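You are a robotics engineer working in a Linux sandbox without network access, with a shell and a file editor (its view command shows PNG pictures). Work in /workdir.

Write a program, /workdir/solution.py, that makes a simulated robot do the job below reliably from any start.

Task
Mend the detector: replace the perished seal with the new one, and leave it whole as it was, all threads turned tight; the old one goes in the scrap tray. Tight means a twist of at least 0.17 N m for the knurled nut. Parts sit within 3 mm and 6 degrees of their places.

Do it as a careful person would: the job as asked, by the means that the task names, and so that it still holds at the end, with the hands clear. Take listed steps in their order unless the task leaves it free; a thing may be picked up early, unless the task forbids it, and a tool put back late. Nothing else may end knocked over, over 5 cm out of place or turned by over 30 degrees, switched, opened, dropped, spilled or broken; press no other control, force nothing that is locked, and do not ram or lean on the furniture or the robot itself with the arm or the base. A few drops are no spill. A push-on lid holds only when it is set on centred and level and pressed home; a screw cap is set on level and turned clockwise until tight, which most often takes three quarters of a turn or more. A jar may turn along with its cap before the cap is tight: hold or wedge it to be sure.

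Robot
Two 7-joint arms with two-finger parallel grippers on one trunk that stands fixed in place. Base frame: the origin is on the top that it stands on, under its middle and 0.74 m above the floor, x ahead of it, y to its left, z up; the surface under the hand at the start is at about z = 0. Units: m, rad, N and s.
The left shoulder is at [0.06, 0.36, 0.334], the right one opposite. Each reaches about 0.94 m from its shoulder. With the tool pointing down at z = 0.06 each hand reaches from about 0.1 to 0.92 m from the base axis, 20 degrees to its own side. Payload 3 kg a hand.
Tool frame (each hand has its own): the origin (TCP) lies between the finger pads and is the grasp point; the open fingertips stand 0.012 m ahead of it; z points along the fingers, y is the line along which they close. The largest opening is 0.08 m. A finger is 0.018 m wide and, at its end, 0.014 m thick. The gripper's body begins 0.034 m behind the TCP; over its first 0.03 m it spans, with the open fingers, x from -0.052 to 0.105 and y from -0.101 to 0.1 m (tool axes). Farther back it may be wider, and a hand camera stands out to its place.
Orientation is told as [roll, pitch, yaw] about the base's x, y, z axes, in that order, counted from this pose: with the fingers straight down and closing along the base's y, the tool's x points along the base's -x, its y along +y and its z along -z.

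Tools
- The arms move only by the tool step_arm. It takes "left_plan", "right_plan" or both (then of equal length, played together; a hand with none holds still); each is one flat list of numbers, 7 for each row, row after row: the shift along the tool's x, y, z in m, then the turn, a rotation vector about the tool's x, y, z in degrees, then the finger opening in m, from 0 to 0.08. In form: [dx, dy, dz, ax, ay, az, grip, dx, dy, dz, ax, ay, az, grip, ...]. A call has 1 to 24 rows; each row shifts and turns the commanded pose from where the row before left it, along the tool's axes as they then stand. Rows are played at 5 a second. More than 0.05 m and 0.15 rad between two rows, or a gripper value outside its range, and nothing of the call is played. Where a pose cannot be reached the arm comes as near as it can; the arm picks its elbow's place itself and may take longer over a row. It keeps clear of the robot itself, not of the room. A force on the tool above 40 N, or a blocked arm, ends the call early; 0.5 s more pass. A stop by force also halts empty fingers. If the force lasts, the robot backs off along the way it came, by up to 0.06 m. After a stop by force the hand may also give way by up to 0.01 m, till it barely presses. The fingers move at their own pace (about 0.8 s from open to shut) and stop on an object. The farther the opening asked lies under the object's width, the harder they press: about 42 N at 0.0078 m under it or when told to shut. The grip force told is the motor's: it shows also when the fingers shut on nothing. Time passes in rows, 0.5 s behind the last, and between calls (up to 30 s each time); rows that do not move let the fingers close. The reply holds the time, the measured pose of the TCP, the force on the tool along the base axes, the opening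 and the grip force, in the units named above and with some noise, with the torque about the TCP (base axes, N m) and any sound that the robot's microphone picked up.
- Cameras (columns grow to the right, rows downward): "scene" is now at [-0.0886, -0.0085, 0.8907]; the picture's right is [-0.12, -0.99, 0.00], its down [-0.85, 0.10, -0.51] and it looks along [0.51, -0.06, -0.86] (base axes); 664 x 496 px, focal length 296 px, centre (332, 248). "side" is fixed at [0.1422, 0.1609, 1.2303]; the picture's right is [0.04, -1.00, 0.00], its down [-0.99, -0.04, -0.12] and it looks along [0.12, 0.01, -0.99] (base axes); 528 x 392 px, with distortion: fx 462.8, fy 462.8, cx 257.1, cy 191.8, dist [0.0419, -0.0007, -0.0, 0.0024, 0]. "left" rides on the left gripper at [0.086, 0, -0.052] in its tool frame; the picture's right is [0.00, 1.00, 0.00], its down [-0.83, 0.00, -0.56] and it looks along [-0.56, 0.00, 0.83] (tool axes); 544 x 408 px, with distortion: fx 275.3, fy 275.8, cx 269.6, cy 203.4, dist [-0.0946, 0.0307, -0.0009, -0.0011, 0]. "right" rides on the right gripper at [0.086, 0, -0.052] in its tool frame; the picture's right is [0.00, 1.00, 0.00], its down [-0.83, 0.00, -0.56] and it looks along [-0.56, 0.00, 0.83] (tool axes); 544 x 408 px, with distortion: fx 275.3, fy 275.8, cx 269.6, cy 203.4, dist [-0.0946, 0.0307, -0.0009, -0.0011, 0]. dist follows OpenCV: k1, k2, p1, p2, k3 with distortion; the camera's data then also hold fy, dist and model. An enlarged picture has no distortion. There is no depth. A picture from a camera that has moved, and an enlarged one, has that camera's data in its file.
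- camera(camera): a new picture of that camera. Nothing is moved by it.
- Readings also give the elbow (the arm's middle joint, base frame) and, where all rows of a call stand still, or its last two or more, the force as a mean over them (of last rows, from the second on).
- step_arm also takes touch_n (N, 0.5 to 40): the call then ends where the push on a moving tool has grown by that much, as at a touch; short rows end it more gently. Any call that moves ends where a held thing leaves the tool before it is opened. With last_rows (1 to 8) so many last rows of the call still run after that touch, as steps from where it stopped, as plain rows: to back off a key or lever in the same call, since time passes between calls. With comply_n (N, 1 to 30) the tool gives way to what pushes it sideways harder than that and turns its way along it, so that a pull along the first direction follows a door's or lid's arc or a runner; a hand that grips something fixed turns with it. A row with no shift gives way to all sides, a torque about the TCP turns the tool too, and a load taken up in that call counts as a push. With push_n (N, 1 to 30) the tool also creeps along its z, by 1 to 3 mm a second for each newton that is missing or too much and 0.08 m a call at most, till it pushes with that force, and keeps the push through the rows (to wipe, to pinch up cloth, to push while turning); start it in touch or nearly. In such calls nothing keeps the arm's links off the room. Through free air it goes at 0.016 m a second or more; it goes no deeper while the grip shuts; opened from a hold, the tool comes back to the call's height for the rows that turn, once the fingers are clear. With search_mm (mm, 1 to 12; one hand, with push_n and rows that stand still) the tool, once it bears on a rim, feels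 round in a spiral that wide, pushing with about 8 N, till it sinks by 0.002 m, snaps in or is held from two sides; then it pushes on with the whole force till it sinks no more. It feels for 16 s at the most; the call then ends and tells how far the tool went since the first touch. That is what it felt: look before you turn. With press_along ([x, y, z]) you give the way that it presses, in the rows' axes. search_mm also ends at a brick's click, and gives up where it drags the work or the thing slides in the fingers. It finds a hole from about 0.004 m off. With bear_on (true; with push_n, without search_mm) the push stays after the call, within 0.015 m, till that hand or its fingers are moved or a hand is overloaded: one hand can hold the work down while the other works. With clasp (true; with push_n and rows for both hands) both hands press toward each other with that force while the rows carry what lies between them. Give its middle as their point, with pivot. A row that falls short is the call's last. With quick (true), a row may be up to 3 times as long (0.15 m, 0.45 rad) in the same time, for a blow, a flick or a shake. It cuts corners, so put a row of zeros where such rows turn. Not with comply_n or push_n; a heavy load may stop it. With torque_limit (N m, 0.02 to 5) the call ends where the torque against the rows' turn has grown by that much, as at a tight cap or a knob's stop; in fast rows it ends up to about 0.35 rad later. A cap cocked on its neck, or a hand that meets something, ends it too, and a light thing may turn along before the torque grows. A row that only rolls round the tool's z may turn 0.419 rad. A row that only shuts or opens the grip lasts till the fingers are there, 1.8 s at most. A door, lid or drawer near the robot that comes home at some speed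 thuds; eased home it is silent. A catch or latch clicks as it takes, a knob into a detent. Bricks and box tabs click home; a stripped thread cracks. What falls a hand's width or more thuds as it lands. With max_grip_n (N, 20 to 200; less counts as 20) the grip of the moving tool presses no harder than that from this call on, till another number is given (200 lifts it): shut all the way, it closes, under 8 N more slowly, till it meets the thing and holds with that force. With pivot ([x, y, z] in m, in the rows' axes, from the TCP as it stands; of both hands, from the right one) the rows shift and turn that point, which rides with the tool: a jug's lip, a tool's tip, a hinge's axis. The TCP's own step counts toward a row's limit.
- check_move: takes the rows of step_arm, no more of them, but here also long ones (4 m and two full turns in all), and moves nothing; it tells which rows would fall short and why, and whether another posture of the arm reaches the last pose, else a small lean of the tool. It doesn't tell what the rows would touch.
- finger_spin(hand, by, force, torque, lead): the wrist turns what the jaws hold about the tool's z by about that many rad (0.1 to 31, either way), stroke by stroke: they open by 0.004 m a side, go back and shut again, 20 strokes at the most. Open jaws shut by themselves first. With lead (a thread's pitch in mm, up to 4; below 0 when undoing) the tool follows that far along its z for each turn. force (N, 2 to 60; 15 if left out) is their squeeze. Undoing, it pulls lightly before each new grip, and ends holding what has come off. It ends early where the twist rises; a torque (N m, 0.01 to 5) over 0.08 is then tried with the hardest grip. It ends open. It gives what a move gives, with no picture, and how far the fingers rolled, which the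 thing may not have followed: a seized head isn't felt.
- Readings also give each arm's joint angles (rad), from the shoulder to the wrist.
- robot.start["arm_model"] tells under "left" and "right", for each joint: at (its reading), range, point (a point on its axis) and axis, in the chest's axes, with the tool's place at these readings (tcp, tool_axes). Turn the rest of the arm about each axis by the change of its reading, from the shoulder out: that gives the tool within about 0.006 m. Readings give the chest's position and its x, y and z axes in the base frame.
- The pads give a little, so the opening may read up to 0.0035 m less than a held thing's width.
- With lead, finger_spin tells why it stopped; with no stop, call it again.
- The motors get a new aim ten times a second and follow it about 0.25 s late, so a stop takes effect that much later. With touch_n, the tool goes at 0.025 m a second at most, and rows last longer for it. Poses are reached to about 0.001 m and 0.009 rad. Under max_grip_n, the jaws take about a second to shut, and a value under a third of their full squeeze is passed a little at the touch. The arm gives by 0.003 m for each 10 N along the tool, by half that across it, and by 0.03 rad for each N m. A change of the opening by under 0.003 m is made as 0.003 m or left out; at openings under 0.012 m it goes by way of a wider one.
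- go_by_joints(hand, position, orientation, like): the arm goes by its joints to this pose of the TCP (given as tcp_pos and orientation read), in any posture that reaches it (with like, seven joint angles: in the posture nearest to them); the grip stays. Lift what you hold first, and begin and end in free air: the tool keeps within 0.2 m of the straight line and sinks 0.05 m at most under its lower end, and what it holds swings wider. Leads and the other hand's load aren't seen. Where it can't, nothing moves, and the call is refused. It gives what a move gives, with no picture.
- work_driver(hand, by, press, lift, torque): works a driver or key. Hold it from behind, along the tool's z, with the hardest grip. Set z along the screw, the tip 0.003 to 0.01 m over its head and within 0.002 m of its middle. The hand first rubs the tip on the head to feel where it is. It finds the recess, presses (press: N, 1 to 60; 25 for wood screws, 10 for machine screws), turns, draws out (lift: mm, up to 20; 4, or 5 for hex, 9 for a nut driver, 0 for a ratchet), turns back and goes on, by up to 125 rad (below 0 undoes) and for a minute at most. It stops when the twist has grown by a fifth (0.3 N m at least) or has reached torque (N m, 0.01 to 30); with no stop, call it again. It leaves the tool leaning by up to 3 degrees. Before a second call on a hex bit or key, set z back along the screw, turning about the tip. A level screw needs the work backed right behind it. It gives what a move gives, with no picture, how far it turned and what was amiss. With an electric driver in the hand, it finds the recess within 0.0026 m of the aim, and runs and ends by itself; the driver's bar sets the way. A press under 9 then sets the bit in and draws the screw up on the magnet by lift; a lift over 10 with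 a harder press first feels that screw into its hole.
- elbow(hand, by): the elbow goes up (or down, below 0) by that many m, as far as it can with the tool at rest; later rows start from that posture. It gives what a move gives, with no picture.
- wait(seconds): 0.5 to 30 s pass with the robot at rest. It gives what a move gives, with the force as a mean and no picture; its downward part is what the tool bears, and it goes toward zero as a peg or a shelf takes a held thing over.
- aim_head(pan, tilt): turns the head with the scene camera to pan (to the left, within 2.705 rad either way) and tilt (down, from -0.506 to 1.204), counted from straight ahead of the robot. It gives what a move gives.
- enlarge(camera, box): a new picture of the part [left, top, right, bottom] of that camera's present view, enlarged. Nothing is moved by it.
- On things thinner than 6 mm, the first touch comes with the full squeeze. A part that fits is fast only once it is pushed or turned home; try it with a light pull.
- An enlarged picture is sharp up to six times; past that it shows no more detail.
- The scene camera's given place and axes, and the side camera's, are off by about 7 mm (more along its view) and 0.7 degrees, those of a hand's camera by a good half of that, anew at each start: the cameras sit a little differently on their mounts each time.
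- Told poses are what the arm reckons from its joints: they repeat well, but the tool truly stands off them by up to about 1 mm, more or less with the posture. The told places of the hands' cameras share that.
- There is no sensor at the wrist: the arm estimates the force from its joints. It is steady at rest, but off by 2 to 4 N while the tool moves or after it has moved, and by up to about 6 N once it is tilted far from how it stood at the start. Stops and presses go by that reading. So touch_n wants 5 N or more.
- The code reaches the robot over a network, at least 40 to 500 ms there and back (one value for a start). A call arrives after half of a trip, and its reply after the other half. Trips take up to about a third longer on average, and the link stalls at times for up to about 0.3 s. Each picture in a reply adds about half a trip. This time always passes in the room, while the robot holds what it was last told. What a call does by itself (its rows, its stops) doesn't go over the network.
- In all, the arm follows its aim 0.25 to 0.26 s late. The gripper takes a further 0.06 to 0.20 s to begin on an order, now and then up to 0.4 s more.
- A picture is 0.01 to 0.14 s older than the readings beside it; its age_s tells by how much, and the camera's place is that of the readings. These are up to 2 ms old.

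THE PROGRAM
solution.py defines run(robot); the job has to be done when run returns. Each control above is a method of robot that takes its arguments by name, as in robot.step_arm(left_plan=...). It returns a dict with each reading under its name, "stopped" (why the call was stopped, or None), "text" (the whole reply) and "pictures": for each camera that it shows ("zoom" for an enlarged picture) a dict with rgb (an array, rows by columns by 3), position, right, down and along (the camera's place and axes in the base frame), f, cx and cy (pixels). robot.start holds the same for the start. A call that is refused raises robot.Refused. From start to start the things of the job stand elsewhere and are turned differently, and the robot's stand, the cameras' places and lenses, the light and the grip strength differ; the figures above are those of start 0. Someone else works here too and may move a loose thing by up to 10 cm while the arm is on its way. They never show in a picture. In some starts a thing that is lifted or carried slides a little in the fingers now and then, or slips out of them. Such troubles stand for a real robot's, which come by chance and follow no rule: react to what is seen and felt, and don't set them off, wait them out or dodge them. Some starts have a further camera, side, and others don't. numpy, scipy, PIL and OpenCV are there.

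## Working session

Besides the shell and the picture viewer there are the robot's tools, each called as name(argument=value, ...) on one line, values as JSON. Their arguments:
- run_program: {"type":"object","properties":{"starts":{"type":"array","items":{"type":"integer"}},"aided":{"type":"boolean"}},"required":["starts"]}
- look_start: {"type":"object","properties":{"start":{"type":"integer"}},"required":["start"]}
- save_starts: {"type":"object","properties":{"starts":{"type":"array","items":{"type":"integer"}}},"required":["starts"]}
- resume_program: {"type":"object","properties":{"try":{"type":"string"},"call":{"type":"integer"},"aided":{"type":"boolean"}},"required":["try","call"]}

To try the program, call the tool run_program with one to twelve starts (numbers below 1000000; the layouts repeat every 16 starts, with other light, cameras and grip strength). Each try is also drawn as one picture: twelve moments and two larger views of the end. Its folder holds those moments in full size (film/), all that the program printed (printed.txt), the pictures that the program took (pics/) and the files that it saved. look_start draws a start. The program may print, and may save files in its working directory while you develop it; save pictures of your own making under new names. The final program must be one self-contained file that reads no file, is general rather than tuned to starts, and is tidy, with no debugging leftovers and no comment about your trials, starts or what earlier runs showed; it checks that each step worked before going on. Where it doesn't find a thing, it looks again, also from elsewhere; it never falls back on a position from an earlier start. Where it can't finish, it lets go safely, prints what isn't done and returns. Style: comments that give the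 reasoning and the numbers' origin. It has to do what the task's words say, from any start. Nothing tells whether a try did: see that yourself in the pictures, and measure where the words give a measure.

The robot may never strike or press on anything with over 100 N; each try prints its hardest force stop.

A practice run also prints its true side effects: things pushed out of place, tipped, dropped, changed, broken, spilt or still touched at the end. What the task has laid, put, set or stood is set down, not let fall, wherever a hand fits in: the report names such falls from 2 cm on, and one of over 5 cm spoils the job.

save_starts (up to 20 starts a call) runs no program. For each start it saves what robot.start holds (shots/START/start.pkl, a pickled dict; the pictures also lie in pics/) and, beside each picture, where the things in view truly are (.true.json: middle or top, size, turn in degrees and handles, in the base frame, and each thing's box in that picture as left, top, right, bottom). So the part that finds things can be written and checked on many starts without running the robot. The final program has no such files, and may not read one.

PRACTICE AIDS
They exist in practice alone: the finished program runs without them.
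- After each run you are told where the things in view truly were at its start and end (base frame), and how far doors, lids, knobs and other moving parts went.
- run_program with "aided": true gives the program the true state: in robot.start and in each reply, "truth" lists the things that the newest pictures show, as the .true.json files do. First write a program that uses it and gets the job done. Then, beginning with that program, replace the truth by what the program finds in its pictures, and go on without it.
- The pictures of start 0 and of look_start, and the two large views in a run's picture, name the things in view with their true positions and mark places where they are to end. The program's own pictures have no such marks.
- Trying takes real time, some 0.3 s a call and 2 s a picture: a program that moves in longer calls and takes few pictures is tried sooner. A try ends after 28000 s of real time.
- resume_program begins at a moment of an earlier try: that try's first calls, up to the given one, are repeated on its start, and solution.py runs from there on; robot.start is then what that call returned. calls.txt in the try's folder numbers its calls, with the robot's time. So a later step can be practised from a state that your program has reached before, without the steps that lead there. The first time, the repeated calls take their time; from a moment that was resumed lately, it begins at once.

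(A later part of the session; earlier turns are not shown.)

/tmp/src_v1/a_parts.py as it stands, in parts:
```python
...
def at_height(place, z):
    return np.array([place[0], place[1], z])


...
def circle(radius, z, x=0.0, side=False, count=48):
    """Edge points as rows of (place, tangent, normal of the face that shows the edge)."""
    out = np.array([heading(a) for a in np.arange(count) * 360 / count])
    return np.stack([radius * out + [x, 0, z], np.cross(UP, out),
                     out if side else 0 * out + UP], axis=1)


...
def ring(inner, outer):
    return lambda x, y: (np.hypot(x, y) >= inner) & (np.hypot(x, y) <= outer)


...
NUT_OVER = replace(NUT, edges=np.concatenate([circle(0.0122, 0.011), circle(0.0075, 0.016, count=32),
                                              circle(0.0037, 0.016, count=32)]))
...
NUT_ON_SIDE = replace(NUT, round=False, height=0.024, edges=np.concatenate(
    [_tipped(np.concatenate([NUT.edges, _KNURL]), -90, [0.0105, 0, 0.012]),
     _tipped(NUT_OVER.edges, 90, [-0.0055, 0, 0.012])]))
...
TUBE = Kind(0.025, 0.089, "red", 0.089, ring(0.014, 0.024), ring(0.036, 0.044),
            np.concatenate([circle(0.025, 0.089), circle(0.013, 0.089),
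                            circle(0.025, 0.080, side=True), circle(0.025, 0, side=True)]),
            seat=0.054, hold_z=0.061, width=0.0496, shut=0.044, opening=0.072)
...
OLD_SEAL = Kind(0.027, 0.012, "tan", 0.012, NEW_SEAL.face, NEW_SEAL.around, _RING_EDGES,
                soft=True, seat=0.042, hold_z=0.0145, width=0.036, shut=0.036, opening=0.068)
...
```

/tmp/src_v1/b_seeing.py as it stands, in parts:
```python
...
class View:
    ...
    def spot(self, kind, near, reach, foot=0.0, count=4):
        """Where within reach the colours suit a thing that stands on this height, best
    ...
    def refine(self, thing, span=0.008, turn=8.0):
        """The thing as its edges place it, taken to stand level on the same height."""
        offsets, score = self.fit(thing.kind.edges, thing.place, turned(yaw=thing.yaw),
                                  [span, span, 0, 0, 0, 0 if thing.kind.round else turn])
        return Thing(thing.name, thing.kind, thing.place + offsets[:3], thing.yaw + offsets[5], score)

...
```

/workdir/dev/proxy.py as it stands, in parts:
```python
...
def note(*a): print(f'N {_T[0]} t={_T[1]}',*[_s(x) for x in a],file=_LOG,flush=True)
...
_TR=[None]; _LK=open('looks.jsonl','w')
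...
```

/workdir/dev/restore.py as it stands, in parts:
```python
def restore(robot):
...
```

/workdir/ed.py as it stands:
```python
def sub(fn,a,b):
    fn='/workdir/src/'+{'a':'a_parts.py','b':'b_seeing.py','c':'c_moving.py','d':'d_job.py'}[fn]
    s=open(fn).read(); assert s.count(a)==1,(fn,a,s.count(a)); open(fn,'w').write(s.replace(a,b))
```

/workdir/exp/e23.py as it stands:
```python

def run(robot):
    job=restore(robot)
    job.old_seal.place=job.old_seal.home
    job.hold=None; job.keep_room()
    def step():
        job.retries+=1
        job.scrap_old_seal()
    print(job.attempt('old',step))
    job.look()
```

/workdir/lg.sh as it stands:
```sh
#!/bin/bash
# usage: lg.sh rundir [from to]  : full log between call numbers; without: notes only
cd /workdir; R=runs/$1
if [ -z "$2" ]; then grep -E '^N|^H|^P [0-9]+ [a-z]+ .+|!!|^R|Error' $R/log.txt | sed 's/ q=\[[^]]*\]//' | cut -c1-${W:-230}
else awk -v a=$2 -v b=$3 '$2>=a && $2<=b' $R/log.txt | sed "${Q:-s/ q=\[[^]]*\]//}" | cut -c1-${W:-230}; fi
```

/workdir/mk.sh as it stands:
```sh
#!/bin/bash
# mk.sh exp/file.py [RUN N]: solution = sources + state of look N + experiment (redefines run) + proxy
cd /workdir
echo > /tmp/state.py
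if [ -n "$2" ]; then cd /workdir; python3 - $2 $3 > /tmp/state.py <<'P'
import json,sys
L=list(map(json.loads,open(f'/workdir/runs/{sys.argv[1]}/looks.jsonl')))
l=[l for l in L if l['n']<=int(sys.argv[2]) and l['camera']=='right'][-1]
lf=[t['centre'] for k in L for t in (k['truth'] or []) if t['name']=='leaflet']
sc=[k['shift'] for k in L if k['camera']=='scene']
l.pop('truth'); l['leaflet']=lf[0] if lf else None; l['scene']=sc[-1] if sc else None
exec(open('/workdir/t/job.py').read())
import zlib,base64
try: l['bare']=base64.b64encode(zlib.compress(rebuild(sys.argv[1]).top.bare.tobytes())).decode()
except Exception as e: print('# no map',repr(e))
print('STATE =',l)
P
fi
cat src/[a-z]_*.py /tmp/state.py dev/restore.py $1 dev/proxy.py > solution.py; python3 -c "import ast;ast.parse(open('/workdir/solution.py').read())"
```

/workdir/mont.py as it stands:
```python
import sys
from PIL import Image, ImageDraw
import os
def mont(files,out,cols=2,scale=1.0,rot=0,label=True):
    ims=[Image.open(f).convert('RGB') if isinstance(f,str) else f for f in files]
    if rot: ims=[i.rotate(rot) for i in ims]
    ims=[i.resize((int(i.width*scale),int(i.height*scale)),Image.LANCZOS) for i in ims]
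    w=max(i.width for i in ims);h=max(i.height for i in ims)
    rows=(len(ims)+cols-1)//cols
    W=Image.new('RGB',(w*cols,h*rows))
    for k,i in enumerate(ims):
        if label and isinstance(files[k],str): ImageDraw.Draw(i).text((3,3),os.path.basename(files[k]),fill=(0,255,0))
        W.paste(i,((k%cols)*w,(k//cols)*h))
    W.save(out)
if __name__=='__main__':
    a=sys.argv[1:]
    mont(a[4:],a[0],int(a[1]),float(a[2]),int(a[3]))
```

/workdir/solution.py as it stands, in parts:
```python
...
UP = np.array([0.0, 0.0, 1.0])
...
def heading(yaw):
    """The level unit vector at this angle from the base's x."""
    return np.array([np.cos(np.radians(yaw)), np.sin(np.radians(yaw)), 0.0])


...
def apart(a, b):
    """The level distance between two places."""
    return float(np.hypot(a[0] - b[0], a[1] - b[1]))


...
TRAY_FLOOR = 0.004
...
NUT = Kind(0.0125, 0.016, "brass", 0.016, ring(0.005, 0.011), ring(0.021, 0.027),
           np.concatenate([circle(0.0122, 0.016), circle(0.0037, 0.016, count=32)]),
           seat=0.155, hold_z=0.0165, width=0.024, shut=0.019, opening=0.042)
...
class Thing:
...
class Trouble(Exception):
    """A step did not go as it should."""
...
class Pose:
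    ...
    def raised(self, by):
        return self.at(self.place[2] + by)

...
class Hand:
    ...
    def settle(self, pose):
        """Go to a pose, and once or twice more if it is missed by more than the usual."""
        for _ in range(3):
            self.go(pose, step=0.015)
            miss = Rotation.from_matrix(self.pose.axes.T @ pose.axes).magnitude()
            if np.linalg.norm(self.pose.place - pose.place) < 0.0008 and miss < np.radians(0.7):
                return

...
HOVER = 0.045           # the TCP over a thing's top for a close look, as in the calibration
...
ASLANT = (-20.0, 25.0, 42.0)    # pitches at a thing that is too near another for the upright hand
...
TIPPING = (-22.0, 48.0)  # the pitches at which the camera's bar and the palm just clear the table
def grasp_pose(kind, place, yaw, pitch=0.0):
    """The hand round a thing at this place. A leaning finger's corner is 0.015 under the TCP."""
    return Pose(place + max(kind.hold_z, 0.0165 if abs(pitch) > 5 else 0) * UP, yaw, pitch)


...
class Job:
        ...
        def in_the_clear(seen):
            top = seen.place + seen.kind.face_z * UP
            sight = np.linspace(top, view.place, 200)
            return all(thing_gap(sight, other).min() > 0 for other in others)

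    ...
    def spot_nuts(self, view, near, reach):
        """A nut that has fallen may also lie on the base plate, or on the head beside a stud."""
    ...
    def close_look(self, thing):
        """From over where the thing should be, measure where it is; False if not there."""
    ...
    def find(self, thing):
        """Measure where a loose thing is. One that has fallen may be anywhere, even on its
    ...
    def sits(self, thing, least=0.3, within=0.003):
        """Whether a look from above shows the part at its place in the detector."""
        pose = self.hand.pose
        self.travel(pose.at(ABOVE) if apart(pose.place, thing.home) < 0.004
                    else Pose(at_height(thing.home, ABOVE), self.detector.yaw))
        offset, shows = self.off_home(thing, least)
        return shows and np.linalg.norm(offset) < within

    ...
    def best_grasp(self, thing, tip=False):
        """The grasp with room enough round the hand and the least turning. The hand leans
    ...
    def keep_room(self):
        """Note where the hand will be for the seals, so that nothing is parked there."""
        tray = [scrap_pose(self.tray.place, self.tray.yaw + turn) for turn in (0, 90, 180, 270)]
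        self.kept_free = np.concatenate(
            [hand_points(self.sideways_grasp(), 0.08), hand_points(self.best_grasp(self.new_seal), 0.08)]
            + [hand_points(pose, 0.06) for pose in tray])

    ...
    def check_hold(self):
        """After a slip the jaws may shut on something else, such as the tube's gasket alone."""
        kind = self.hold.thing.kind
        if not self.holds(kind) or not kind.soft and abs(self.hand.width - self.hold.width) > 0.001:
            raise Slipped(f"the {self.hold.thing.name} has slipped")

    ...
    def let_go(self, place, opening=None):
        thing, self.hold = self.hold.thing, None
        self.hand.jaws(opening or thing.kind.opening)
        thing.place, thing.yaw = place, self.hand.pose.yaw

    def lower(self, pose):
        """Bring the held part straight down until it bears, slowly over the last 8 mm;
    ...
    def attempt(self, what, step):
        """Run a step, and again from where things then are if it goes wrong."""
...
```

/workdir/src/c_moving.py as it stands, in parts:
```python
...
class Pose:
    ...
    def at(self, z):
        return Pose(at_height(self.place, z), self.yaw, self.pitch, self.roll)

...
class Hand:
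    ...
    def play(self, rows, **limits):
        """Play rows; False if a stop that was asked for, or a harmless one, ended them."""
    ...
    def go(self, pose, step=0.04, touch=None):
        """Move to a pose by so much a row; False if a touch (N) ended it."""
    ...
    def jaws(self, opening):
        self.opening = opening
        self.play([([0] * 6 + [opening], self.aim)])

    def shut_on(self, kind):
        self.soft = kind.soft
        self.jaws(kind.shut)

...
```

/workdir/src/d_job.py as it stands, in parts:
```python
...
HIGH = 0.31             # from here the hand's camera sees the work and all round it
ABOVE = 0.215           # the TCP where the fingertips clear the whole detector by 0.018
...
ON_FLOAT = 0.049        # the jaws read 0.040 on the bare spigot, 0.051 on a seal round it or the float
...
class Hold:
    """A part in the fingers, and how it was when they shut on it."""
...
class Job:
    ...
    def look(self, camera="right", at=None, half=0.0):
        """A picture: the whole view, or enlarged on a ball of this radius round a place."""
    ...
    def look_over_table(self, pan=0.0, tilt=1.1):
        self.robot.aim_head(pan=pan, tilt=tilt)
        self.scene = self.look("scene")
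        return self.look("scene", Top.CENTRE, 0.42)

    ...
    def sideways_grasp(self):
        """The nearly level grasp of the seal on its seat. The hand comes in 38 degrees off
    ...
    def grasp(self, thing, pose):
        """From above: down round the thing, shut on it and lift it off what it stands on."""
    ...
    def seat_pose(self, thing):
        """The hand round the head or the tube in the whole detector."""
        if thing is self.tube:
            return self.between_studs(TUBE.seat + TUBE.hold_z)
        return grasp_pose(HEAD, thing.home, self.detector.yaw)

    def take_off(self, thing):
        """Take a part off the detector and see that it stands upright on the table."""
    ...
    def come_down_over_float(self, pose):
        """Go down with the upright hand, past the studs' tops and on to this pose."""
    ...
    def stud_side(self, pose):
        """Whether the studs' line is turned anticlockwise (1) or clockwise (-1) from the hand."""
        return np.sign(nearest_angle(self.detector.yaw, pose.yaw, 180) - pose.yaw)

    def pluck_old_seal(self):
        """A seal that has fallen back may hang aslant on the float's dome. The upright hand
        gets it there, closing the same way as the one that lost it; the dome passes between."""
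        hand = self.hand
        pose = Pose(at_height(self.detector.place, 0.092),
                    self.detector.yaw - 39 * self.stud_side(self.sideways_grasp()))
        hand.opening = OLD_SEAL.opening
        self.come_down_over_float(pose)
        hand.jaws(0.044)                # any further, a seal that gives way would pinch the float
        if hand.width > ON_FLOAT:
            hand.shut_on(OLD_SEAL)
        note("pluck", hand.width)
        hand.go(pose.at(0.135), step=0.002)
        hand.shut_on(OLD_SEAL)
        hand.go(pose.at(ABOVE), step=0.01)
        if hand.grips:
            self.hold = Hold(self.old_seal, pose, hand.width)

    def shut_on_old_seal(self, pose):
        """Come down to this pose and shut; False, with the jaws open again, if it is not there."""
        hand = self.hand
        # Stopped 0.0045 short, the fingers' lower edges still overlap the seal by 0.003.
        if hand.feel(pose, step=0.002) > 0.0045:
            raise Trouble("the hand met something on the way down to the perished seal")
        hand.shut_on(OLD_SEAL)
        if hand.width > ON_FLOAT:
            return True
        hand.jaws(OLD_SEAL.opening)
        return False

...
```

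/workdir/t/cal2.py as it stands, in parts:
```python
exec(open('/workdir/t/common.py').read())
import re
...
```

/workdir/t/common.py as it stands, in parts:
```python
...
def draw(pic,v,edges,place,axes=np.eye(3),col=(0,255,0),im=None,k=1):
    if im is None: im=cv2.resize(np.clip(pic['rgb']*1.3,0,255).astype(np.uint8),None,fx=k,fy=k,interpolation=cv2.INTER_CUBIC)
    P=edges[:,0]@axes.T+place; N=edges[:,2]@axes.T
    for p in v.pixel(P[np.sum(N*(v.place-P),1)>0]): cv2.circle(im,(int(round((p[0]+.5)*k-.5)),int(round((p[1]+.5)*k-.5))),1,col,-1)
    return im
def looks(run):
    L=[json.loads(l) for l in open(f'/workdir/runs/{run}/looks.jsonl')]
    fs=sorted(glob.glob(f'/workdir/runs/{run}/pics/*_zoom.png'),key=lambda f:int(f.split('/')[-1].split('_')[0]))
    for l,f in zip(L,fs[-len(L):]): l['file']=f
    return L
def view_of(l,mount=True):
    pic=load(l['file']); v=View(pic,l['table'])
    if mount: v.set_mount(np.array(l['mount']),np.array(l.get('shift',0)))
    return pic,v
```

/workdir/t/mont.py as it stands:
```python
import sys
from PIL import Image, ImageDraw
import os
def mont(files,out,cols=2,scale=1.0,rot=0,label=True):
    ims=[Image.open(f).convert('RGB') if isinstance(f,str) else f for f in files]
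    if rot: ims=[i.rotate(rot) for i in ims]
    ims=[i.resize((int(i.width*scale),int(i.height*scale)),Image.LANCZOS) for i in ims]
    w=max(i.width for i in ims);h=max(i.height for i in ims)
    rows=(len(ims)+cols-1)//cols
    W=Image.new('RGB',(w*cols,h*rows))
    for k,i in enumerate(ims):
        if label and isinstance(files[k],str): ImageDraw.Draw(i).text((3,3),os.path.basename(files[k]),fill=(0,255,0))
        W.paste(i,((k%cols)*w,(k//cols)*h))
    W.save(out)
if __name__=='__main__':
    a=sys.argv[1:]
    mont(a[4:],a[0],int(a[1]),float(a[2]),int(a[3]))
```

```bash
cd /workdir && python3 - <<'E'
from ed import sub
s=open('src/d_job.py').read()
a=s.index('    def pluck_old_seal'); b=s.index('    def shut_on_old_seal')
sub('d',s[a:b],'''    def pluck_old_seal(self):
        """A seal that has fallen back may hang aslant on the float's dome. The upright hand
        gets it there if it closes along the seal's level width; the dome passes between."""
        hand, side = self.hand, self.stud_side(self.sideways_grasp())
        for turn in (-39, 39):          # first the same way as the hand that lost it
            pose = Pose(at_height(self.detector.place, 0.092), self.detector.yaw + turn * side)
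            hand.opening = OLD_SEAL.opening
            self.come_down_over_float(pose)
            hand.jaws(0.044)            # any further, a seal that gives way would pinch the float
            if hand.width > ON_FLOAT:
                hand.shut_on(OLD_SEAL)
            note("pluck", hand.width)
            hand.go(pose.at(0.135), step=0.002)
            hand.shut_on(OLD_SEAL)
            hand.go(pose.at(ABOVE), step=0.01)
            if hand.grips:
                self.hold = Hold(self.old_seal, pose, hand.width)
                return

''')
E
./mk.sh exp/e23.py 089_start83 219
```

```text
(no output)
```

resume_program(try="089_start83", call=219, aided=true)

```text
start 83: the program ran to its end; ended at 573 s after 95 calls; force stops 0; side effects: none; picture: runs/093_start83/film.png
truly, at the start (base frame, m): detector float middle [0.335, 0.14, 0.073], turned -90.0 degrees; seal middle [0.186, -0.046, 0.006], turned -38.0 degrees; sight tube middle [0.335, 0.14, 0.094], turned -90.0 degrees; vent head middle [0.335, 0.14, 0.164], turned -90.0 degrees; knurled nut middle [0.335, 0.181, 0.163], turned -90.0 degrees; knurled nut middle [0.335, 0.099, 0.163], turned -90.0 degrees; perished seal middle [0.335, 0.14, 0.048], turned -90.0 degrees; scrap tray top [0.31, -0.226, 0.004], turned -92.0 degrees; leaflet middle [0.506, 0.461, 0.133], turned -102.0 degrees
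truly, at the end (base frame, m): detector float middle [0.335, 0.141, 0.073], turned -89.0 degrees; seal middle [0.186, -0.046, 0.006], turned -38.0 degrees; sight tube middle [0.534, -0.085, 0.04], turned -96.0 degrees; top gasket middle [0.534, -0.085, 0.082], turned -96.0 degrees; vent head middle [0.185, 0.19, 0.021], turned -147.0 degrees; knurled nut middle [0.184, 0.09, 0.008], turned 104.0 degrees; knurled nut middle [0.36, -0.01, 0.008], turned 95.0 degrees; perished seal middle [0.307, -0.226, 0.01], turned -80.0 degrees; scrap tray top [0.31, -0.226, 0.004], turned -92.0 degrees; leaflet middle [0.506, 0.461, 0.133], turned -102.0 degrees; scrap tray middle [0.31, -0.226, 0.011], turned -92.0 degrees
old: a part has slipped out of the fingers
True
```

```bash
cd /workdir; ./lg.sh 093_start83 | grep -v moved | cut -c1-150 | head -50; ls runs/093_start83 runs/093_start83/pics | head -30
```

```text
P 1 right float[334 139 73] seal[186 -46 6] tube[534 -85 40]y-96 gasket[534 -85 82] head[185 190 21]y-147 nut[184 90 8] nut[360 -10 8] old[333 138 60]
N 5 t=421.3 STEP old
N 8 t=425.6 sits perished seal [-0.3832  7.738   0.    ] 0 0.3895 0.4358
N 15 t=437.0 pluck 0.0445
N 24 t=458.0 pluck 0.0445
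N 33 t=470.1 sideways [0.3421 0.1309 0.0552] -52
N 38 t=481.6 sits perished seal [-7.2129  5.6399  0.    ] 0 0.2947 0.427
m 49 t=498.5 19 [343.7 131.7 117.3] [0.8 73.9 -51.4] F[0.7 -0.6 -1.2] Mz=-0.03 w=36.5 gf=0.1 {'touch_n': 15} !! stopped in row 13 (right hand): the he
P 50 right float[335 141 73] old[332 133 89]t57
H 50 perished seal [-24.9 -8.6 7.2] tilt 57 w 36.5
N 50 t=498.5 TROUBLE a part has slipped out of the fingers 
N 54 t=508.9 STEP old
P 57 right old[332 134 88]t58
N 57 t=512.2 sits perished seal [-5.8861  7.4858  0.    ] 0 0.4316 0.7443
N 64 t=523.3 pluck 0.0445
N 75 t=545.6 pluck 0.0522
m 76 t=548.6 22 [334.2 140.4 117.0] [0.0 0.0 51.0] F[0.3 0.6 -0.1] Mz=0.01 w=35.5 gf=3.7  !! stopped in row 14 (right hand): the held thing left the t
P 84 right old[315 -98 223]t13
H 84 perished seal [6.9 -0.9 1.3] tilt 13 w 35.5
P 86 right old[314 -98 137]t13
H 86 perished seal [7.0 -0.4 1.2] tilt 13 w 35.5
N 86 t=559.4 tray [ 0.314 -0.224  0.   ] (([ 0.3099 -0.2258  0.    ] 87.46 1))
P 92 right old[307 -226 10]
N 92 t=568.9 in tray (([ 0.3085 -0.2256  0.004 ] 0.967 1))
runs/093_start83:
calls.txt
film
film.png
log.txt
looks.jsonl
pics
printed.txt
solution.py

runs/093_start83/pics:
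262_right.json
262_right.png
263_scene.json
263_scene.png
269_zoom.json
269_zoom.png
294_zoom.json
294_zoom.png
301_zoom.json
301_zoom.png
314_zoom.json
314_zoom.png
321_zoom.json
321_zoom.png
350_zoom.json
350_zoom.png
352_zoom.json
352_zoom.png
358_zoom.json
```

```bash
cd /workdir && grep STEP runs/089_start81/log.txt | sed -n 7,14p; N=$(grep "STEP sight tube on" runs/089_start81/log.txt | head -1| cut -d' ' -f2); cat > exp/e25.py <<'E'

def run(robot):
    import random,os
    rnd=random.Random(os.urandom(8))
    job=restore(robot); hand=job.hand; job.hold=None
    tube=job.tube
    job.grasp(tube,job.take_off(tube))
    z=rnd.uniform(0.11,0.25); 
    goal=hand.pose.at(0.251)
    rows=hand.rows([goal]+([job.seat_pose(tube).at(0.251)] if z>0.22 else []),0.04,8.0)
    k=min(i for i,(r,p) in enumerate(rows) if p.place[2]>z) if z<=0.22 else rnd.randrange(4,len(rows))
    for r,p in rows[k:]: r[6]=0.056
    with contextlib.suppress(Trouble): hand.play(rows)
    note('drop',z,k,len(rows),hand.pose.place)
    job.hold=None; hand.opening=0.072
    hand.go(hand.pose.at(HIGH))
    job.look(); job.look_over_table()
    print('drop',round(z,3),k,len(rows),[(t['name'],t['centre'],t['yaw'],t['tilt']) for t in _TR[0] if t['name'] in('sight tube','top gasket')])
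E
./mk.sh exp/e25.py 089_start81 $N; echo $N
```

```text
N 166 t=386.2 STEP sight tube off
N 186 t=419.2 STEP perished seal into the scrap tray
N 224 t=493.6 STEP new seal on
N 246 t=531.3 STEP sight tube on
N 268 t=567.2 STEP vent head on
N 290 t=601.9 STEP second nut on
N 325 t=703.6 STEP first nut on
N 343 t=735.9 STEP first nut on
246
```

resume_program(try="089_start81", call=246, aided=true)

```text
start 81: the program ran to its end; ended at 562 s after 23 calls; force stops 0; side effects: none; picture: runs/094_start81/film.png
truly, at the start (base frame, m): detector float middle [0.235, 0.14, 0.073], turned -90.0 degrees; seal middle [0.188, -0.008, 0.006], turned 86.0 degrees; sight tube middle [0.235, 0.14, 0.094], turned -90.0 degrees; vent head middle [0.235, 0.14, 0.164], turned -90.0 degrees; knurled nut middle [0.235, 0.181, 0.163], turned -90.0 degrees; knurled nut middle [0.235, 0.099, 0.163], turned -90.0 degrees; perished seal middle [0.235, 0.14, 0.048], turned -90.0 degrees; scrap tray top [0.252, -0.234, 0.004], turned -127.0 degrees; leaflet middle [0.501, 0.371, 0.133], turned -82.0 degrees
truly, at the end (base frame, m): detector float middle [0.235, 0.14, 0.073], turned -90.0 degrees; seal middle [0.235, 0.14, 0.048], turned 66.0 degrees; sight tube middle [0.412, 0.089, 0.04], turned -74.0 degrees; top gasket middle [0.413, 0.089, 0.082], turned -74.0 degrees; vent head middle [0.486, -0.01, 0.021], turned -96.0 degrees; knurled nut middle [0.409, -0.085, 0.008], turned 27.0 degrees; knurled nut middle [0.36, 0.041, 0.008], turned 118.0 degrees; perished seal middle [0.255, -0.235, 0.01], turned -82.0 degrees; scrap tray top [0.252, -0.234, 0.004], turned -127.0 degrees; leaflet middle [0.501, 0.371, 0.133], turned -82.0 degrees
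drop 0.116 0 4 [('sight tube', [0.412, 0.089, 0.04], -74.0, 0), ('top gasket', [0.413, 0.089, 0.082], -74.0, 0)]
```

resume_program(try="089_start81", call=246, aided=true)

```text
start 81: the program ran to its end; ended at 560 s after 21 calls; force stops 0; side effects: none; picture: runs/095_start81/film.png
truly, at the start (base frame, m): detector float middle [0.235, 0.14, 0.073], turned -90.0 degrees; seal middle [0.188, -0.008, 0.006], turned 86.0 degrees; sight tube middle [0.235, 0.14, 0.094], turned -90.0 degrees; vent head middle [0.235, 0.14, 0.164], turned -90.0 degrees; knurled nut middle [0.235, 0.181, 0.163], turned -90.0 degrees; knurled nut middle [0.235, 0.099, 0.163], turned -90.0 degrees; perished seal middle [0.235, 0.14, 0.048], turned -90.0 degrees; scrap tray top [0.252, -0.234, 0.004], turned -127.0 degrees; leaflet middle [0.501, 0.371, 0.133], turned -82.0 degrees
truly, at the end (base frame, m): detector float middle [0.235, 0.14, 0.073], turned -90.0 degrees; seal middle [0.235, 0.14, 0.048], turned 66.0 degrees; sight tube middle [0.412, 0.089, 0.04], turned -74.0 degrees; top gasket middle [0.413, 0.089, 0.082], turned -74.0 degrees; vent head middle [0.486, -0.01, 0.021], turned -96.0 degrees; knurled nut middle [0.409, -0.085, 0.008], turned 27.0 degrees; knurled nut middle [0.36, 0.041, 0.008], turned 118.0 degrees; perished seal middle [0.255, -0.235, 0.01], turned -82.0 degrees; scrap tray top [0.252, -0.234, 0.004], turned -127.0 degrees; leaflet middle [0.501, 0.371, 0.133], turned -82.0 degrees
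drop 0.115 0 4 [('sight tube', [0.412, 0.089, 0.04], -74.0, 0), ('top gasket', [0.413, 0.089, 0.082], -74.0, 0)]
```

resume_program(try="089_start81", call=246, aided=true)

```text
start 81: the program ran to its end; ended at 562 s after 23 calls; force stops 0; side effects: none; picture: runs/096_start81/film.png
truly, at the start (base frame, m): detector float middle [0.235, 0.14, 0.073], turned -90.0 degrees; seal middle [0.188, -0.008, 0.006], turned 86.0 degrees; sight tube middle [0.235, 0.14, 0.094], turned -90.0 degrees; vent head middle [0.235, 0.14, 0.164], turned -90.0 degrees; knurled nut middle [0.235, 0.181, 0.163], turned -90.0 degrees; knurled nut middle [0.235, 0.099, 0.163], turned -90.0 degrees; perished seal middle [0.235, 0.14, 0.048], turned -90.0 degrees; scrap tray top [0.252, -0.234, 0.004], turned -127.0 degrees; leaflet middle [0.501, 0.371, 0.133], turned -82.0 degrees
truly, at the end (base frame, m): detector float middle [0.235, 0.14, 0.073], turned -90.0 degrees; seal middle [0.235, 0.14, 0.048], turned 66.0 degrees; sight tube middle [0.411, 0.092, 0.04], turned -74.0 degrees; top gasket middle [0.412, 0.091, 0.082], turned -74.0 degrees; vent head middle [0.486, -0.01, 0.021], turned -96.0 degrees; knurled nut middle [0.409, -0.085, 0.008], turned 27.0 degrees; knurled nut middle [0.36, 0.041, 0.008], turned 118.0 degrees; perished seal middle [0.255, -0.235, 0.01], turned -82.0 degrees; scrap tray top [0.252, -0.234, 0.004], turned -127.0 degrees; leaflet middle [0.501, 0.371, 0.133], turned -82.0 degrees
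drop 0.144 1 4 [('sight tube', [0.411, 0.092, 0.04], -74.0, 0), ('top gasket', [0.412, 0.091, 0.082], -74.0, 0)]
```

resume_program(try="089_start81", call=246, aided=true)

```text
start 81: the program ran to its end; ended at 563 s after 23 calls; force stops 0; side effects: none; picture: runs/097_start81/film.png
truly, at the start (base frame, m): detector float middle [0.235, 0.14, 0.073], turned -90.0 degrees; seal middle [0.188, -0.008, 0.006], turned 86.0 degrees; sight tube middle [0.235, 0.14, 0.094], turned -90.0 degrees; vent head middle [0.235, 0.14, 0.164], turned -90.0 degrees; knurled nut middle [0.235, 0.181, 0.163], turned -90.0 degrees; knurled nut middle [0.235, 0.099, 0.163], turned -90.0 degrees; perished seal middle [0.235, 0.14, 0.048], turned -90.0 degrees; scrap tray top [0.252, -0.234, 0.004], turned -127.0 degrees; leaflet middle [0.501, 0.371, 0.133], turned -82.0 degrees
truly, at the end (base frame, m): detector float middle [0.235, 0.14, 0.073], turned -90.0 degrees; seal middle [0.235, 0.14, 0.048], turned 66.0 degrees; sight tube middle [0.414, 0.092, 0.04], turned -74.0 degrees; top gasket middle [0.414, 0.092, 0.082], turned -73.0 degrees; vent head middle [0.486, -0.01, 0.021], turned -96.0 degrees; knurled nut middle [0.409, -0.085, 0.008], turned 27.0 degrees; knurled nut middle [0.36, 0.041, 0.008], turned 118.0 degrees; perished seal middle [0.255, -0.235, 0.01], turned -82.0 degrees; scrap tray top [0.252, -0.234, 0.004], turned -127.0 degrees; leaflet middle [0.501, 0.371, 0.133], turned -82.0 degrees
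drop 0.22 3 4 [('sight tube', [0.414, 0.092, 0.04], -74.0, 0), ('top gasket', [0.414, 0.092, 0.082], -73.0, 0)]
```

resume_program(try="089_start81", call=246, aided=true)

```text
start 81: the program ran to its end; ended at 560 s after 21 calls; force stops 0; side effects: none; picture: runs/098_start81/film.png
truly, at the start (base frame, m): detector float middle [0.235, 0.14, 0.073], turned -90.0 degrees; seal middle [0.188, -0.008, 0.006], turned 86.0 degrees; sight tube middle [0.235, 0.14, 0.094], turned -90.0 degrees; vent head middle [0.235, 0.14, 0.164], turned -90.0 degrees; knurled nut middle [0.235, 0.181, 0.163], turned -90.0 degrees; knurled nut middle [0.235, 0.099, 0.163], turned -90.0 degrees; perished seal middle [0.235, 0.14, 0.048], turned -90.0 degrees; scrap tray top [0.252, -0.234, 0.004], turned -127.0 degrees; leaflet middle [0.501, 0.371, 0.133], turned -82.0 degrees
truly, at the end (base frame, m): detector float middle [0.235, 0.14, 0.073], turned -90.0 degrees; seal middle [0.235, 0.14, 0.048], turned 66.0 degrees; sight tube middle [0.41, 0.085, 0.04], turned -73.0 degrees; top gasket middle [0.41, 0.085, 0.082], turned -73.0 degrees; vent head middle [0.486, -0.01, 0.021], turned -96.0 degrees; knurled nut middle [0.409, -0.085, 0.008], turned 27.0 degrees; knurled nut middle [0.36, 0.041, 0.008], turned 118.0 degrees; perished seal middle [0.255, -0.235, 0.01], turned -82.0 degrees; scrap tray top [0.252, -0.234, 0.004], turned -127.0 degrees; leaflet middle [0.501, 0.371, 0.133], turned -82.0 degrees
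drop 0.137 1 4 [('sight tube', [0.41, 0.085, 0.04], -73.0, 0), ('top gasket', [0.41, 0.085, 0.082], -73.0, 0)]
```

resume_program(try="089_start81", call=246, aided=true)

```text
start 81: the program ran to its end; ended at 562 s after 23 calls; force stops 0; side effects: none; picture: runs/099_start81/film.png
truly, at the start (base frame, m): detector float middle [0.235, 0.14, 0.073], turned -90.0 degrees; seal middle [0.188, -0.008, 0.006], turned 86.0 degrees; sight tube middle [0.235, 0.14, 0.094], turned -90.0 degrees; vent head middle [0.235, 0.14, 0.164], turned -90.0 degrees; knurled nut middle [0.235, 0.181, 0.163], turned -90.0 degrees; knurled nut middle [0.235, 0.099, 0.163], turned -90.0 degrees; perished seal middle [0.235, 0.14, 0.048], turned -90.0 degrees; scrap tray top [0.252, -0.234, 0.004], turned -127.0 degrees; leaflet middle [0.501, 0.371, 0.133], turned -82.0 degrees
truly, at the end (base frame, m): detector float middle [0.235, 0.14, 0.073], turned -90.0 degrees; seal middle [0.235, 0.14, 0.048], turned 66.0 degrees; sight tube middle [0.412, 0.084, 0.04], turned -74.0 degrees; top gasket middle [0.412, 0.083, 0.082], turned -73.0 degrees; vent head middle [0.486, -0.01, 0.021], turned -96.0 degrees; knurled nut middle [0.409, -0.085, 0.008], turned 27.0 degrees; knurled nut middle [0.36, 0.041, 0.008], turned 118.0 degrees; perished seal middle [0.255, -0.235, 0.01], turned -82.0 degrees; scrap tray top [0.252, -0.234, 0.004], turned -127.0 degrees; leaflet middle [0.501, 0.371, 0.133], turned -82.0 degrees
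drop 0.151 1 4 [('sight tube', [0.412, 0.084, 0.04], -74.0, 0), ('top gasket', [0.412, 0.083, 0.082], -73.0, 0)]
```

```bash
cd /workdir && cat t/common.py | head -60; cat runs/086_start83/pics/310_zoom.json; tail -1 runs/089_start83/looks.jsonl | cut -c1-500; python3 -c "
from PIL import Image
a=Image.open('runs/086_start83/pics/310_zoom.png');b=Image.open('runs/086_start83/pics/283_zoom.png');print(a.size)
S=Image.new('RGB',(a.width*2,a.height));S.paste(a,(0,0));S.paste(b,(a.width,0));S.save('/tmp/s.png')"
```

```text
import sys,pickle,glob,json,time,numpy as np
from PIL import Image
for fn in sorted(glob.glob('/workdir/src/[a-z]_*.py')): exec(compile(open(fn).read(),fn,'exec'))
from mont import mont
np.set_printoptions(precision=2,suppress=True,linewidth=200)
def load(fn):
    j=json.load(open(fn.replace('.png','.json'))); j['rgb']=np.array(Image.open(fn).convert('RGB')); return j
def draw(pic,v,edges,place,axes=np.eye(3),col=(0,255,0),im=None,k=1):
    if im is None: im=cv2.resize(np.clip(pic['rgb']*1.3,0,255).astype(np.uint8),None,fx=k,fy=k,interpolation=cv2.INTER_CUBIC)
    P=edges[:,0]@axes.T+place; N=edges[:,2]@axes.T
    for p in v.pixel(P[np.sum(N*(v.place-P),1)>0]): cv2.circle(im,(int(round((p[0]+.5)*k-.5)),int(round((p[1]+.5)*k-.5))),1,col,-1)
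    return im
def looks(run):
    L=[json.loads(l) for l in open(f'/workdir/runs/{run}/looks.jsonl')]
    fs=sorted(glob.glob(f'/workdir/runs/{run}/pics/*_zoom.png'),key=lambda f:int(f.split('/')[-1].split('_')[0]))
    for l,f in zip(L,fs[-len(L):]): l['file']=f
    return L
def view_of(l,mount=True):
    pic=load(l['file']); v=View(pic,l['table'])
    if mount: v.set_mount(np.array(l['mount']),np.array(l.get('shift',0)))
    return pic,v
{"position": [0.3972, 0.0056, 0.186], "right": [0.3656, 0.9307, -0.0069], "down": [0.7712, -0.2987, 0.5621], "along": [0.5212, -0.2109, -0.827], "f": 413.3, "cx": 271.2, "cy": 144.7, "age_s": 0.095}{"n": 424, "camera": "right", "mount": [0.0033393926470786216, 0.0036701972240992457, 0.007276802822127162, -0.0034103610211869573, 0.008647611585496161, -0.0005713676962229176], "table": [0.24468356370925903, 0.20304057002067566, 4.172070503234863], "place": [0.3378, 0.1323, 0.0566], "angles": [-44.00315866604723, 73.79696401285004, -1.776169164905552], "width": 0.0493, "shift": [0.0004489916198800459, 0.0007445885350236825, 0.0], "held": "perished seal", "truth": [{"name": "detector float", "c
(544, 410)
```

View /tmp/s.png

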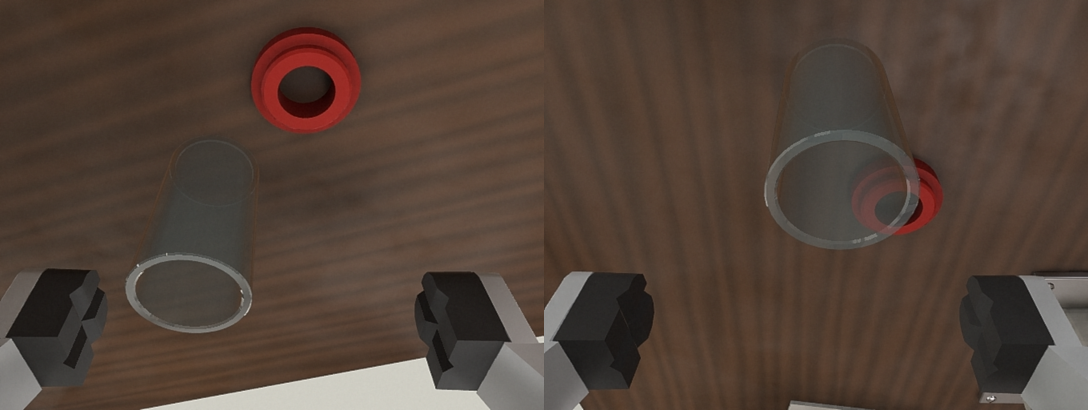

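```bash
cd /workdir && python3 - <<'E'
from ed import sub
sub('a','''FALLEN = (NUT_OVER, NUT_ON_SIDE)
''','')
sub('a','''_RING_EDGES = np''','''# When the tube slips, the fingers may strip the gasket off. That lands with its plug down or up.
BARE_TUBE = replace(TUBE, colour="grey", face_z=0.080, face=ring(0, 0.025),
                    edges=np.concatenate([circle(0.025, 0.080), circle(0.022, 0.080)]))
GASKET = replace(TUBE, height=0.015, face_z=0.015, hold_z=0.018, edges=np.concatenate(
    [circle(0.025, 0.015), circle(0.013, 0.015), circle(0.025, 0.006, side=True)]))
GASKET_OVER = replace(GASKET, hold_z=0.0165, edges=np.concatenate(
    [circle(0.025, 0.009), circle(0.021, 0.015), circle(0.013, 0.015), circle(0.025, 0, side=True)]))
FALLEN = (NUT_OVER, NUT_ON_SIDE, GASKET_OVER)
_RING_EDGES = np''')
E
cat > t/g1.py <<'E'
exec(open('/workdir/t/common.py').read())
l=json.loads(open('/workdir/runs/089_start83/looks.jsonl').read().strip().split('\n')[-1])
T=np.array([0.525,-0.077,0]); G=np.array([0.489,-0.012,0]); ims=[]
for n in (281,283,291,297,301,305,310,314,320,324,329,335):
    l['file']=f'/workdir/runs/086_start83/pics/{n}_zoom.png'; pic,v=view_of(l)
    print(n,'cam z %.2f'%v.place[2]); im=None
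    for c in v.spot(BARE_TUBE,T,0.13):
        r=v.refine(c); print('   glass',(c.place-T)[:2]*1000,'%.2f'%c.score,(r.place-T)[:2]*1000,'%.2f'%r.score)
        im=draw(pic,v,BARE_TUBE.edges,r.place,im=im)
    for c in v.spot(GASKET,G,0.13):
        rs=[v.refine(replace(c,kind=k)) for k in (GASKET,GASKET_OVER)]
        print('   gasket',(c.place-G)[:2]*1000,'%.2f'%c.score,[((r.place-G)[:2]*1000,round(r.score,2)) for r in rs])
        im=draw(pic,v,GASKET_OVER.edges,rs[1].place,im=im)
    if n in (283,301,310,324): ims.append(im[:404,:540])
Image.fromarray(np.vstack([np.hstack(ims[:2]),np.hstack(ims[2:])])).save('/tmp/s.png')
E
cd t && python3 g1.py
```

```text
281 cam z 0.27
   glass [0. 0.] 0.62 [-0.28  0.21] 0.96
   gasket [ 0.   -3.12] 0.77 [(array([ 0.46, -0.53]), 0.86), (array([0.32, 0.87]), 0.87)]
283 cam z 0.18
   glass [103.13  65.62] 0.73 [97.67 63.26] 0.29
   glass [-78.12  62.5 ] 0.72 [-80.78  61.89] 0.27
   glass [0. 0.] 0.71 [-0.75  0.9 ] 0.83
   glass [-81.25  93.75] 0.36 [-87.14  93.94] 0.16
   gasket [ 0.   -3.12] 0.38 [(array([ 2.31, -3.49]), 0.47), (array([0.11, 1.3 ]), 0.69)]
291 cam z 0.36
   gasket [0. 0.] 0.98 [(array([ 0.32, -0.93]), 1.0), (array([ 0.85, -0.02]), 0.94)]
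297 cam z 0.36
   glass [-3.13  0.  ] 0.83 [-0.39 -1.42] 0.92
   glass [-31.25  12.5 ] 0.47 [-41.01  15.53] 0.34
   gasket [-3.12  0.  ] 0.99 [(array([-2.19,  0.06]), 0.98), (array([-0.38, -0.27]), 0.97)]
301 cam z 0.18
   glass [-15.62 -75.  ] 0.70 [-12.38 -68.79] 0.30
   glass [-46.88 -50.  ] 0.65 [-50.45 -42.64] 0.32
   glass [0. 0.] 0.62 [ 0.71 -1.23] 0.89
   glass [  9.38 121.88] 0.61 [  2.27 128.45] 0.24
   gasket [-6.25  0.  ] 0.99 [(array([ 0.79, -0.34]), 0.74), (array([ 0.13, -0.17]), 0.97)]
305 cam z 0.36
   glass [0. 0.] 0.72 [-0.66 -0.45] 0.91
   gasket [-3.12  0.  ] 0.99 [(array([-1.27,  0.39]), 1.0), (array([0.16, 0.38]), 0.98)]
310 cam z 0.18
   glass [ 15.62 -96.88] 0.72 [ 18.29 -91.69] 0.29
   glass [-6.25  6.25] 0.70 [-0.15 -0.68] 0.88
   glass [ -9.38 -68.75] 0.65 [-15.11 -60.22] 0.30
   glass [96.88 18.75] 0.60 [97.15  9.88] 0.25
   gasket [-3.12  0.  ] 0.99 [(array([-1.94,  0.27]), 0.57), (array([-0.16, -0.08]), 0.91)]
314 cam z 0.36
   glass [0. 0.] 0.73 [-0.27  0.95] 0.93
   gasket [ 3.12 -3.12] 0.98 [(array([ 2.02, -0.95]), 0.94), (array([0.58, 0.21]), 0.92)]
320 cam z 0.36
   glass [0. 0.] 0.50 [-1.06  0.44] 0.92
   gasket [3.12 0.  ] 0.99 [(array([ 1.47, -0.05]), 0.99), (array([-0.04,  0.77]), 0.96)]
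324 cam z 0.18
   glass [0. 0.] 0.85 [-0.97  0.05] 0.84
   glass [-96.87 -34.38] 0.70 [-93.49 -38.2 ] 0.28
   gasket [ 6.25 -3.12] 0.99 [(array([-0.47,  0.46]), 0.72), (array([-0.14,  0.33]), 0.95)]
329 cam z 0.36
   glass [-3.13  0.  ] 0.72 [ 1.34 -0.5 ] 0.98
   glass [-53.12  25.  ] 0.64 [-40.86  19.1 ] 0.30
   glass [115.62  56.25] 0.39 [108.72  64.27] 0.45
   gasket [-6.25  0.  ] 0.99 [(array([-4.62,  0.2 ]), 0.91), (array([-0.33, -1.36]), 0.96)]
335 cam z 0.36
   glass [-3.13  0.  ] 0.76 [-0.64 -0.92] 1.00
   glass [-31.25  12.5 ] 0.38 [-43.02   6.53] 0.19
   gasket [-3.12  0.  ] 0.99 [(array([-1.59, -0.77]), 0.94), (array([ 0.24, -0.64]), 0.95)]
```

View /tmp/s.png

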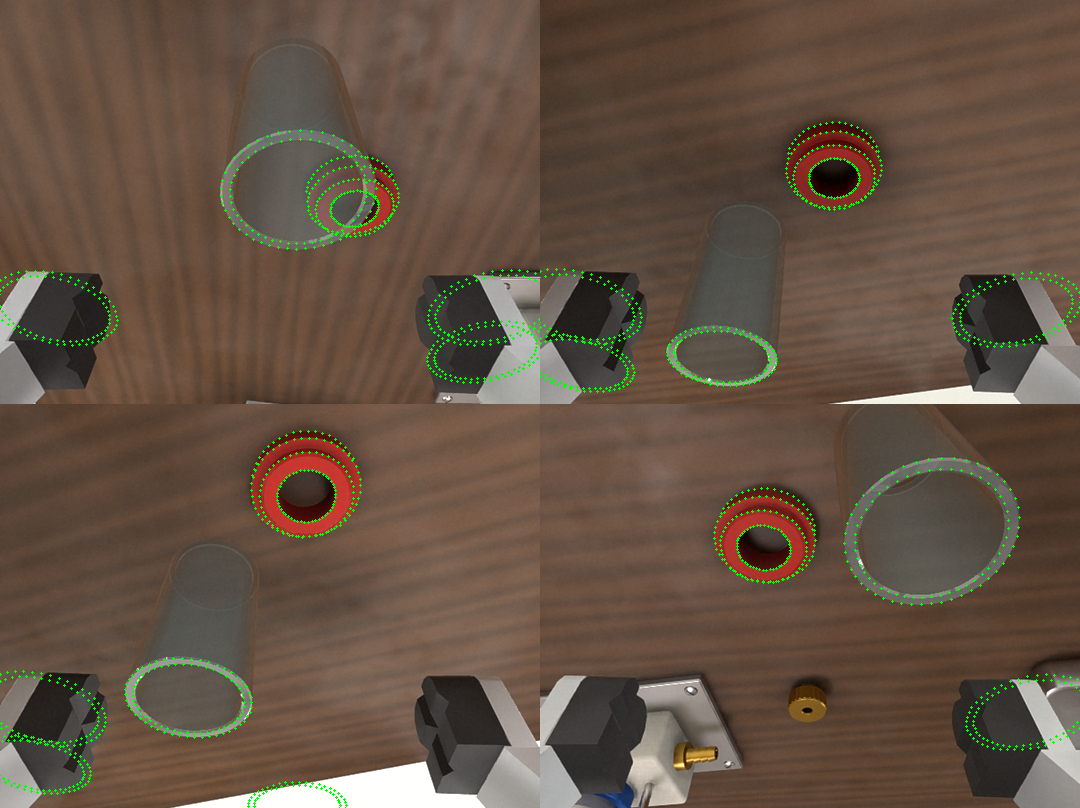

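```bash
cd /workdir && python3 - <<'E'
from ed import sub
sub('b','''    def refine_nut(self, seen):''','''    def refine_loose(self, seen):
        """A loose thing as its edges place it, lying the way that suits them best."""
        if seen.kind is NUT:
            return self.refine_nut(seen)
        kinds = (GASKET, GASKET_OVER) if seen.kind in (GASKET, GASKET_OVER) else [seen.kind]
        return max((self.refine(replace(seen, kind=kind)) for kind in kinds), key=lambda way: way.score)

    def refine_nut(self, seen):''')
sub('d','''TIPPING = (-22.0, 48.0)  # the pitches at which the camera's bar and the palm just clear the table
''','''TIPPING = (-22.0, 48.0)  # the pitches at which the camera's bar and the palm just clear the table
TOPPLING = 80.0         # 102 degrees on from the first of those; the gasket topples from 96 on
''')
sub('d','''        self.old_seal, self.new_seal = Thing''','''        self.gasket = Thing("top gasket", GASKET)       # a thing of its own only while off the tube
        self.old_seal, self.new_seal = Thing''')
sub('d','''        found = (self.spot_nuts(view, near, reach) if thing in self.nuts
                 else view.spot(thing.kind, near, reach))
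        found = [c for c in found if c.score > least and in_the_clear(c)]
        # The perished seal has almost the table's colour, so its edges must show as well.
        return [c for c in found if thing.kind is not OLD_SEAL or view.refine(c).score > 0.5]
''','''        kinds = (TUBE, BARE_TUBE) if thing is self.tube else [thing.kind]
        found = (self.spot_nuts(view, near, reach) if thing in self.nuts
                 else [c for kind in kinds for c in view.spot(kind, near, reach)])
        found = [c for c in found if c.score > least and in_the_clear(c)]
        # The perished seal and the clear tube have little colour, so their edges must show as well.
        return [c for c in found if c.kind not in (OLD_SEAL, BARE_TUBE) or view.refine(c).score > 0.5]
''')
sub('d','''            # Leaning back, the camera hangs lower and would see the top too flat.
            self.hand.go(pose.at(top[2] + HOVER * (2 if pose.pitch < -5 else 1)), step=0.03)
            view = self.look(at=top, half=thing.kind.radius + 0.035)
            refine = view.refine_nut if thing in self.nuts else view.refine
            found = [refine(seen) for''','''            # Leaning back, the camera hangs lower and would see the top too flat; a held part hides it.
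            self.hand.go(pose.at(top[2] + HOVER * (2 if pose.pitch < -5 or self.hold else 1)), step=0.03)
            view = self.look(at=top, half=thing.kind.radius + 0.035)
            found = [view.refine_loose(seen) for''')
sub('d','''"OVER" if f.kind is NUT_OVER else''','''"BARE" if f.kind is BARE_TUBE else "OVER" if f.kind in (NUT_OVER, GASKET_OVER) else''')
sub('d','''        only to get at a thing in a tight place, or to tip a fallen nut towards its hub."""''','''        only to get at a thing in a tight place, or to tip a fallen one the right way up."""''')
sub('d','''            for pitch in ((0, *ASLANT) if not tip else TIPPING if kind.round else [TIPPING[int(flipped)]]):
''','''            for pitch in ((0, *ASLANT) if not tip else TIPPING if kind is NUT_OVER else [TIPPING[int(flipped)]]):
''')
sub('d','''        if pitch in TIPPING:
''','''        if pitch in TIPPING and kind is GASKET_OVER:
            return Pose(place + 0.05 * UP, yaw, TOPPLING)   # any lower, the palm meets the table
        if pitch in TIPPING:
''')
sub('d','''        # A fallen nut needs room all round for the leaning hand.''','''        # A fallen part needs room all round for the leaning hand.''')
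sub('d','''"""A fallen nut may have to be tipped again from there, either way."""''','''"""A fallen part may have to be tipped again from there, either way."""''')
sub('d','''            if in_place or not hand.grips:
                # It has fallen straight down: onto its seat if over that, else to the table.
                under = thing.home if apart(here.place, thing.home) < 0.016 else at_height(here.place, 0)
                self.let_go(thing.place if in_place else under)
''','''            # It has fallen straight down: onto its seat if over that, else to the table.
            under = thing.home if apart(here.place, thing.home) < 0.016 else at_height(here.place, 0)
            if in_place or not hand.grips:
                self.let_go(thing.place if in_place else under)
            elif thing is self.tube:    # the fingers are left with its gasket
                thing.place = under
                self.note_gasket_off()
                self.hold = Hold(self.gasket, here, hand.width)
''')
sub('d','''            self.find(thing)
            pose = self.best_grasp(thing)
''','''            self.find(thing)
            if thing.kind is BARE_TUBE:
                self.cap_tube()
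                continue
            pose = self.best_grasp(thing)
''')
sub('d','''    def fit(self, thing):
''','''    def note_gasket_off(self):
        """From now on the gasket is a loose thing, to be looked for round the tube."""
        self.tube.kind = BARE_TUBE
        if self.gasket not in self.things:
            self.gasket.place = self.gasket.home = at_height(self.tube.place, 0)
            self.things.append(self.gasket)

    def cap_tube(self):
        """Put the gasket back on the tube where that stands. The plug has 0.001 of play; if it
        meets the rim, try again a little aside, since rubbing it there would drag the tube."""
        hand, gasket, tube = self.hand, self.gasket, self.tube
        self.note_gasket_off()
        self.grasp(gasket, self.take_off(gasket))
        if not self.close_look(tube):
            raise Trouble("the sight tube is no longer where it stood")
        seat = at_height(tube.place, TUBE.height - GASKET.height)
        for aside in [0] + [0.0016 * heading(way) for way in range(0, 360, 60)]:
            pose = grasp_pose(GASKET, seat + aside, hand.aim.yaw)
            hand.settle(pose.raised(0.012))
            self.check_hold()
            if self.lower(pose) < 0.003:
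                self.let_go(seat)
                self.things.remove(gasket)
                tube.kind = TUBE
                return
        raise Trouble("the top gasket does not go into the sight tube")

    def fit(self, thing):
''')
sub('d','''        if thing.on_detector and not self.hold and self.sits(thing):''','''        if thing.on_detector and not self.hold and thing.kind is not BARE_TUBE and self.sits(thing):''')
E
cat > exp/e26.py <<'E'

def run(robot):
    job=restore(robot); job.hold=None
    job.old_seal.place=np.array([0.311,-0.227,TRAY_FLOOR]); job.new_seal.place=job.new_seal.home
    job.keep_room()
    print(job.attempt('tube',lambda: job.fit(job.tube)))
    job.look()
E
./mk.sh exp/e26.py 089_start83 219; grep -n "^STATE" solution.py | grep -o "'things.*'leaflet" | cut -c1-900
```

```text
'things': [['detector', [0.33475399592263433, 0.14034481433780105, 0.0], 90.0022744001941], ['vent head', [0.1850538292689561, 0.19025850269668532, 0.0], 32.25042097433372], ['sight tube', [0.5342649207059113, -0.08485604828639866, 0.0], 0.0], ['perished seal', [0.33475399592263433, 0.14034481433780105, 0.042], -52.59752559300957], ['knurled nut', [0.3593537427136763, -0.010196180621217698, 0.0], 0.0], ['knurled nut', [0.18459960564740036, 0.0902911305481748, 0.0], 0.0], ['new seal', [0.18462499999999998, -0.043875, 0.0], 0.0], ['scrap tray', [0.31399999999999995, -0.224, 0.0], 90.0]], 'leaflet
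```

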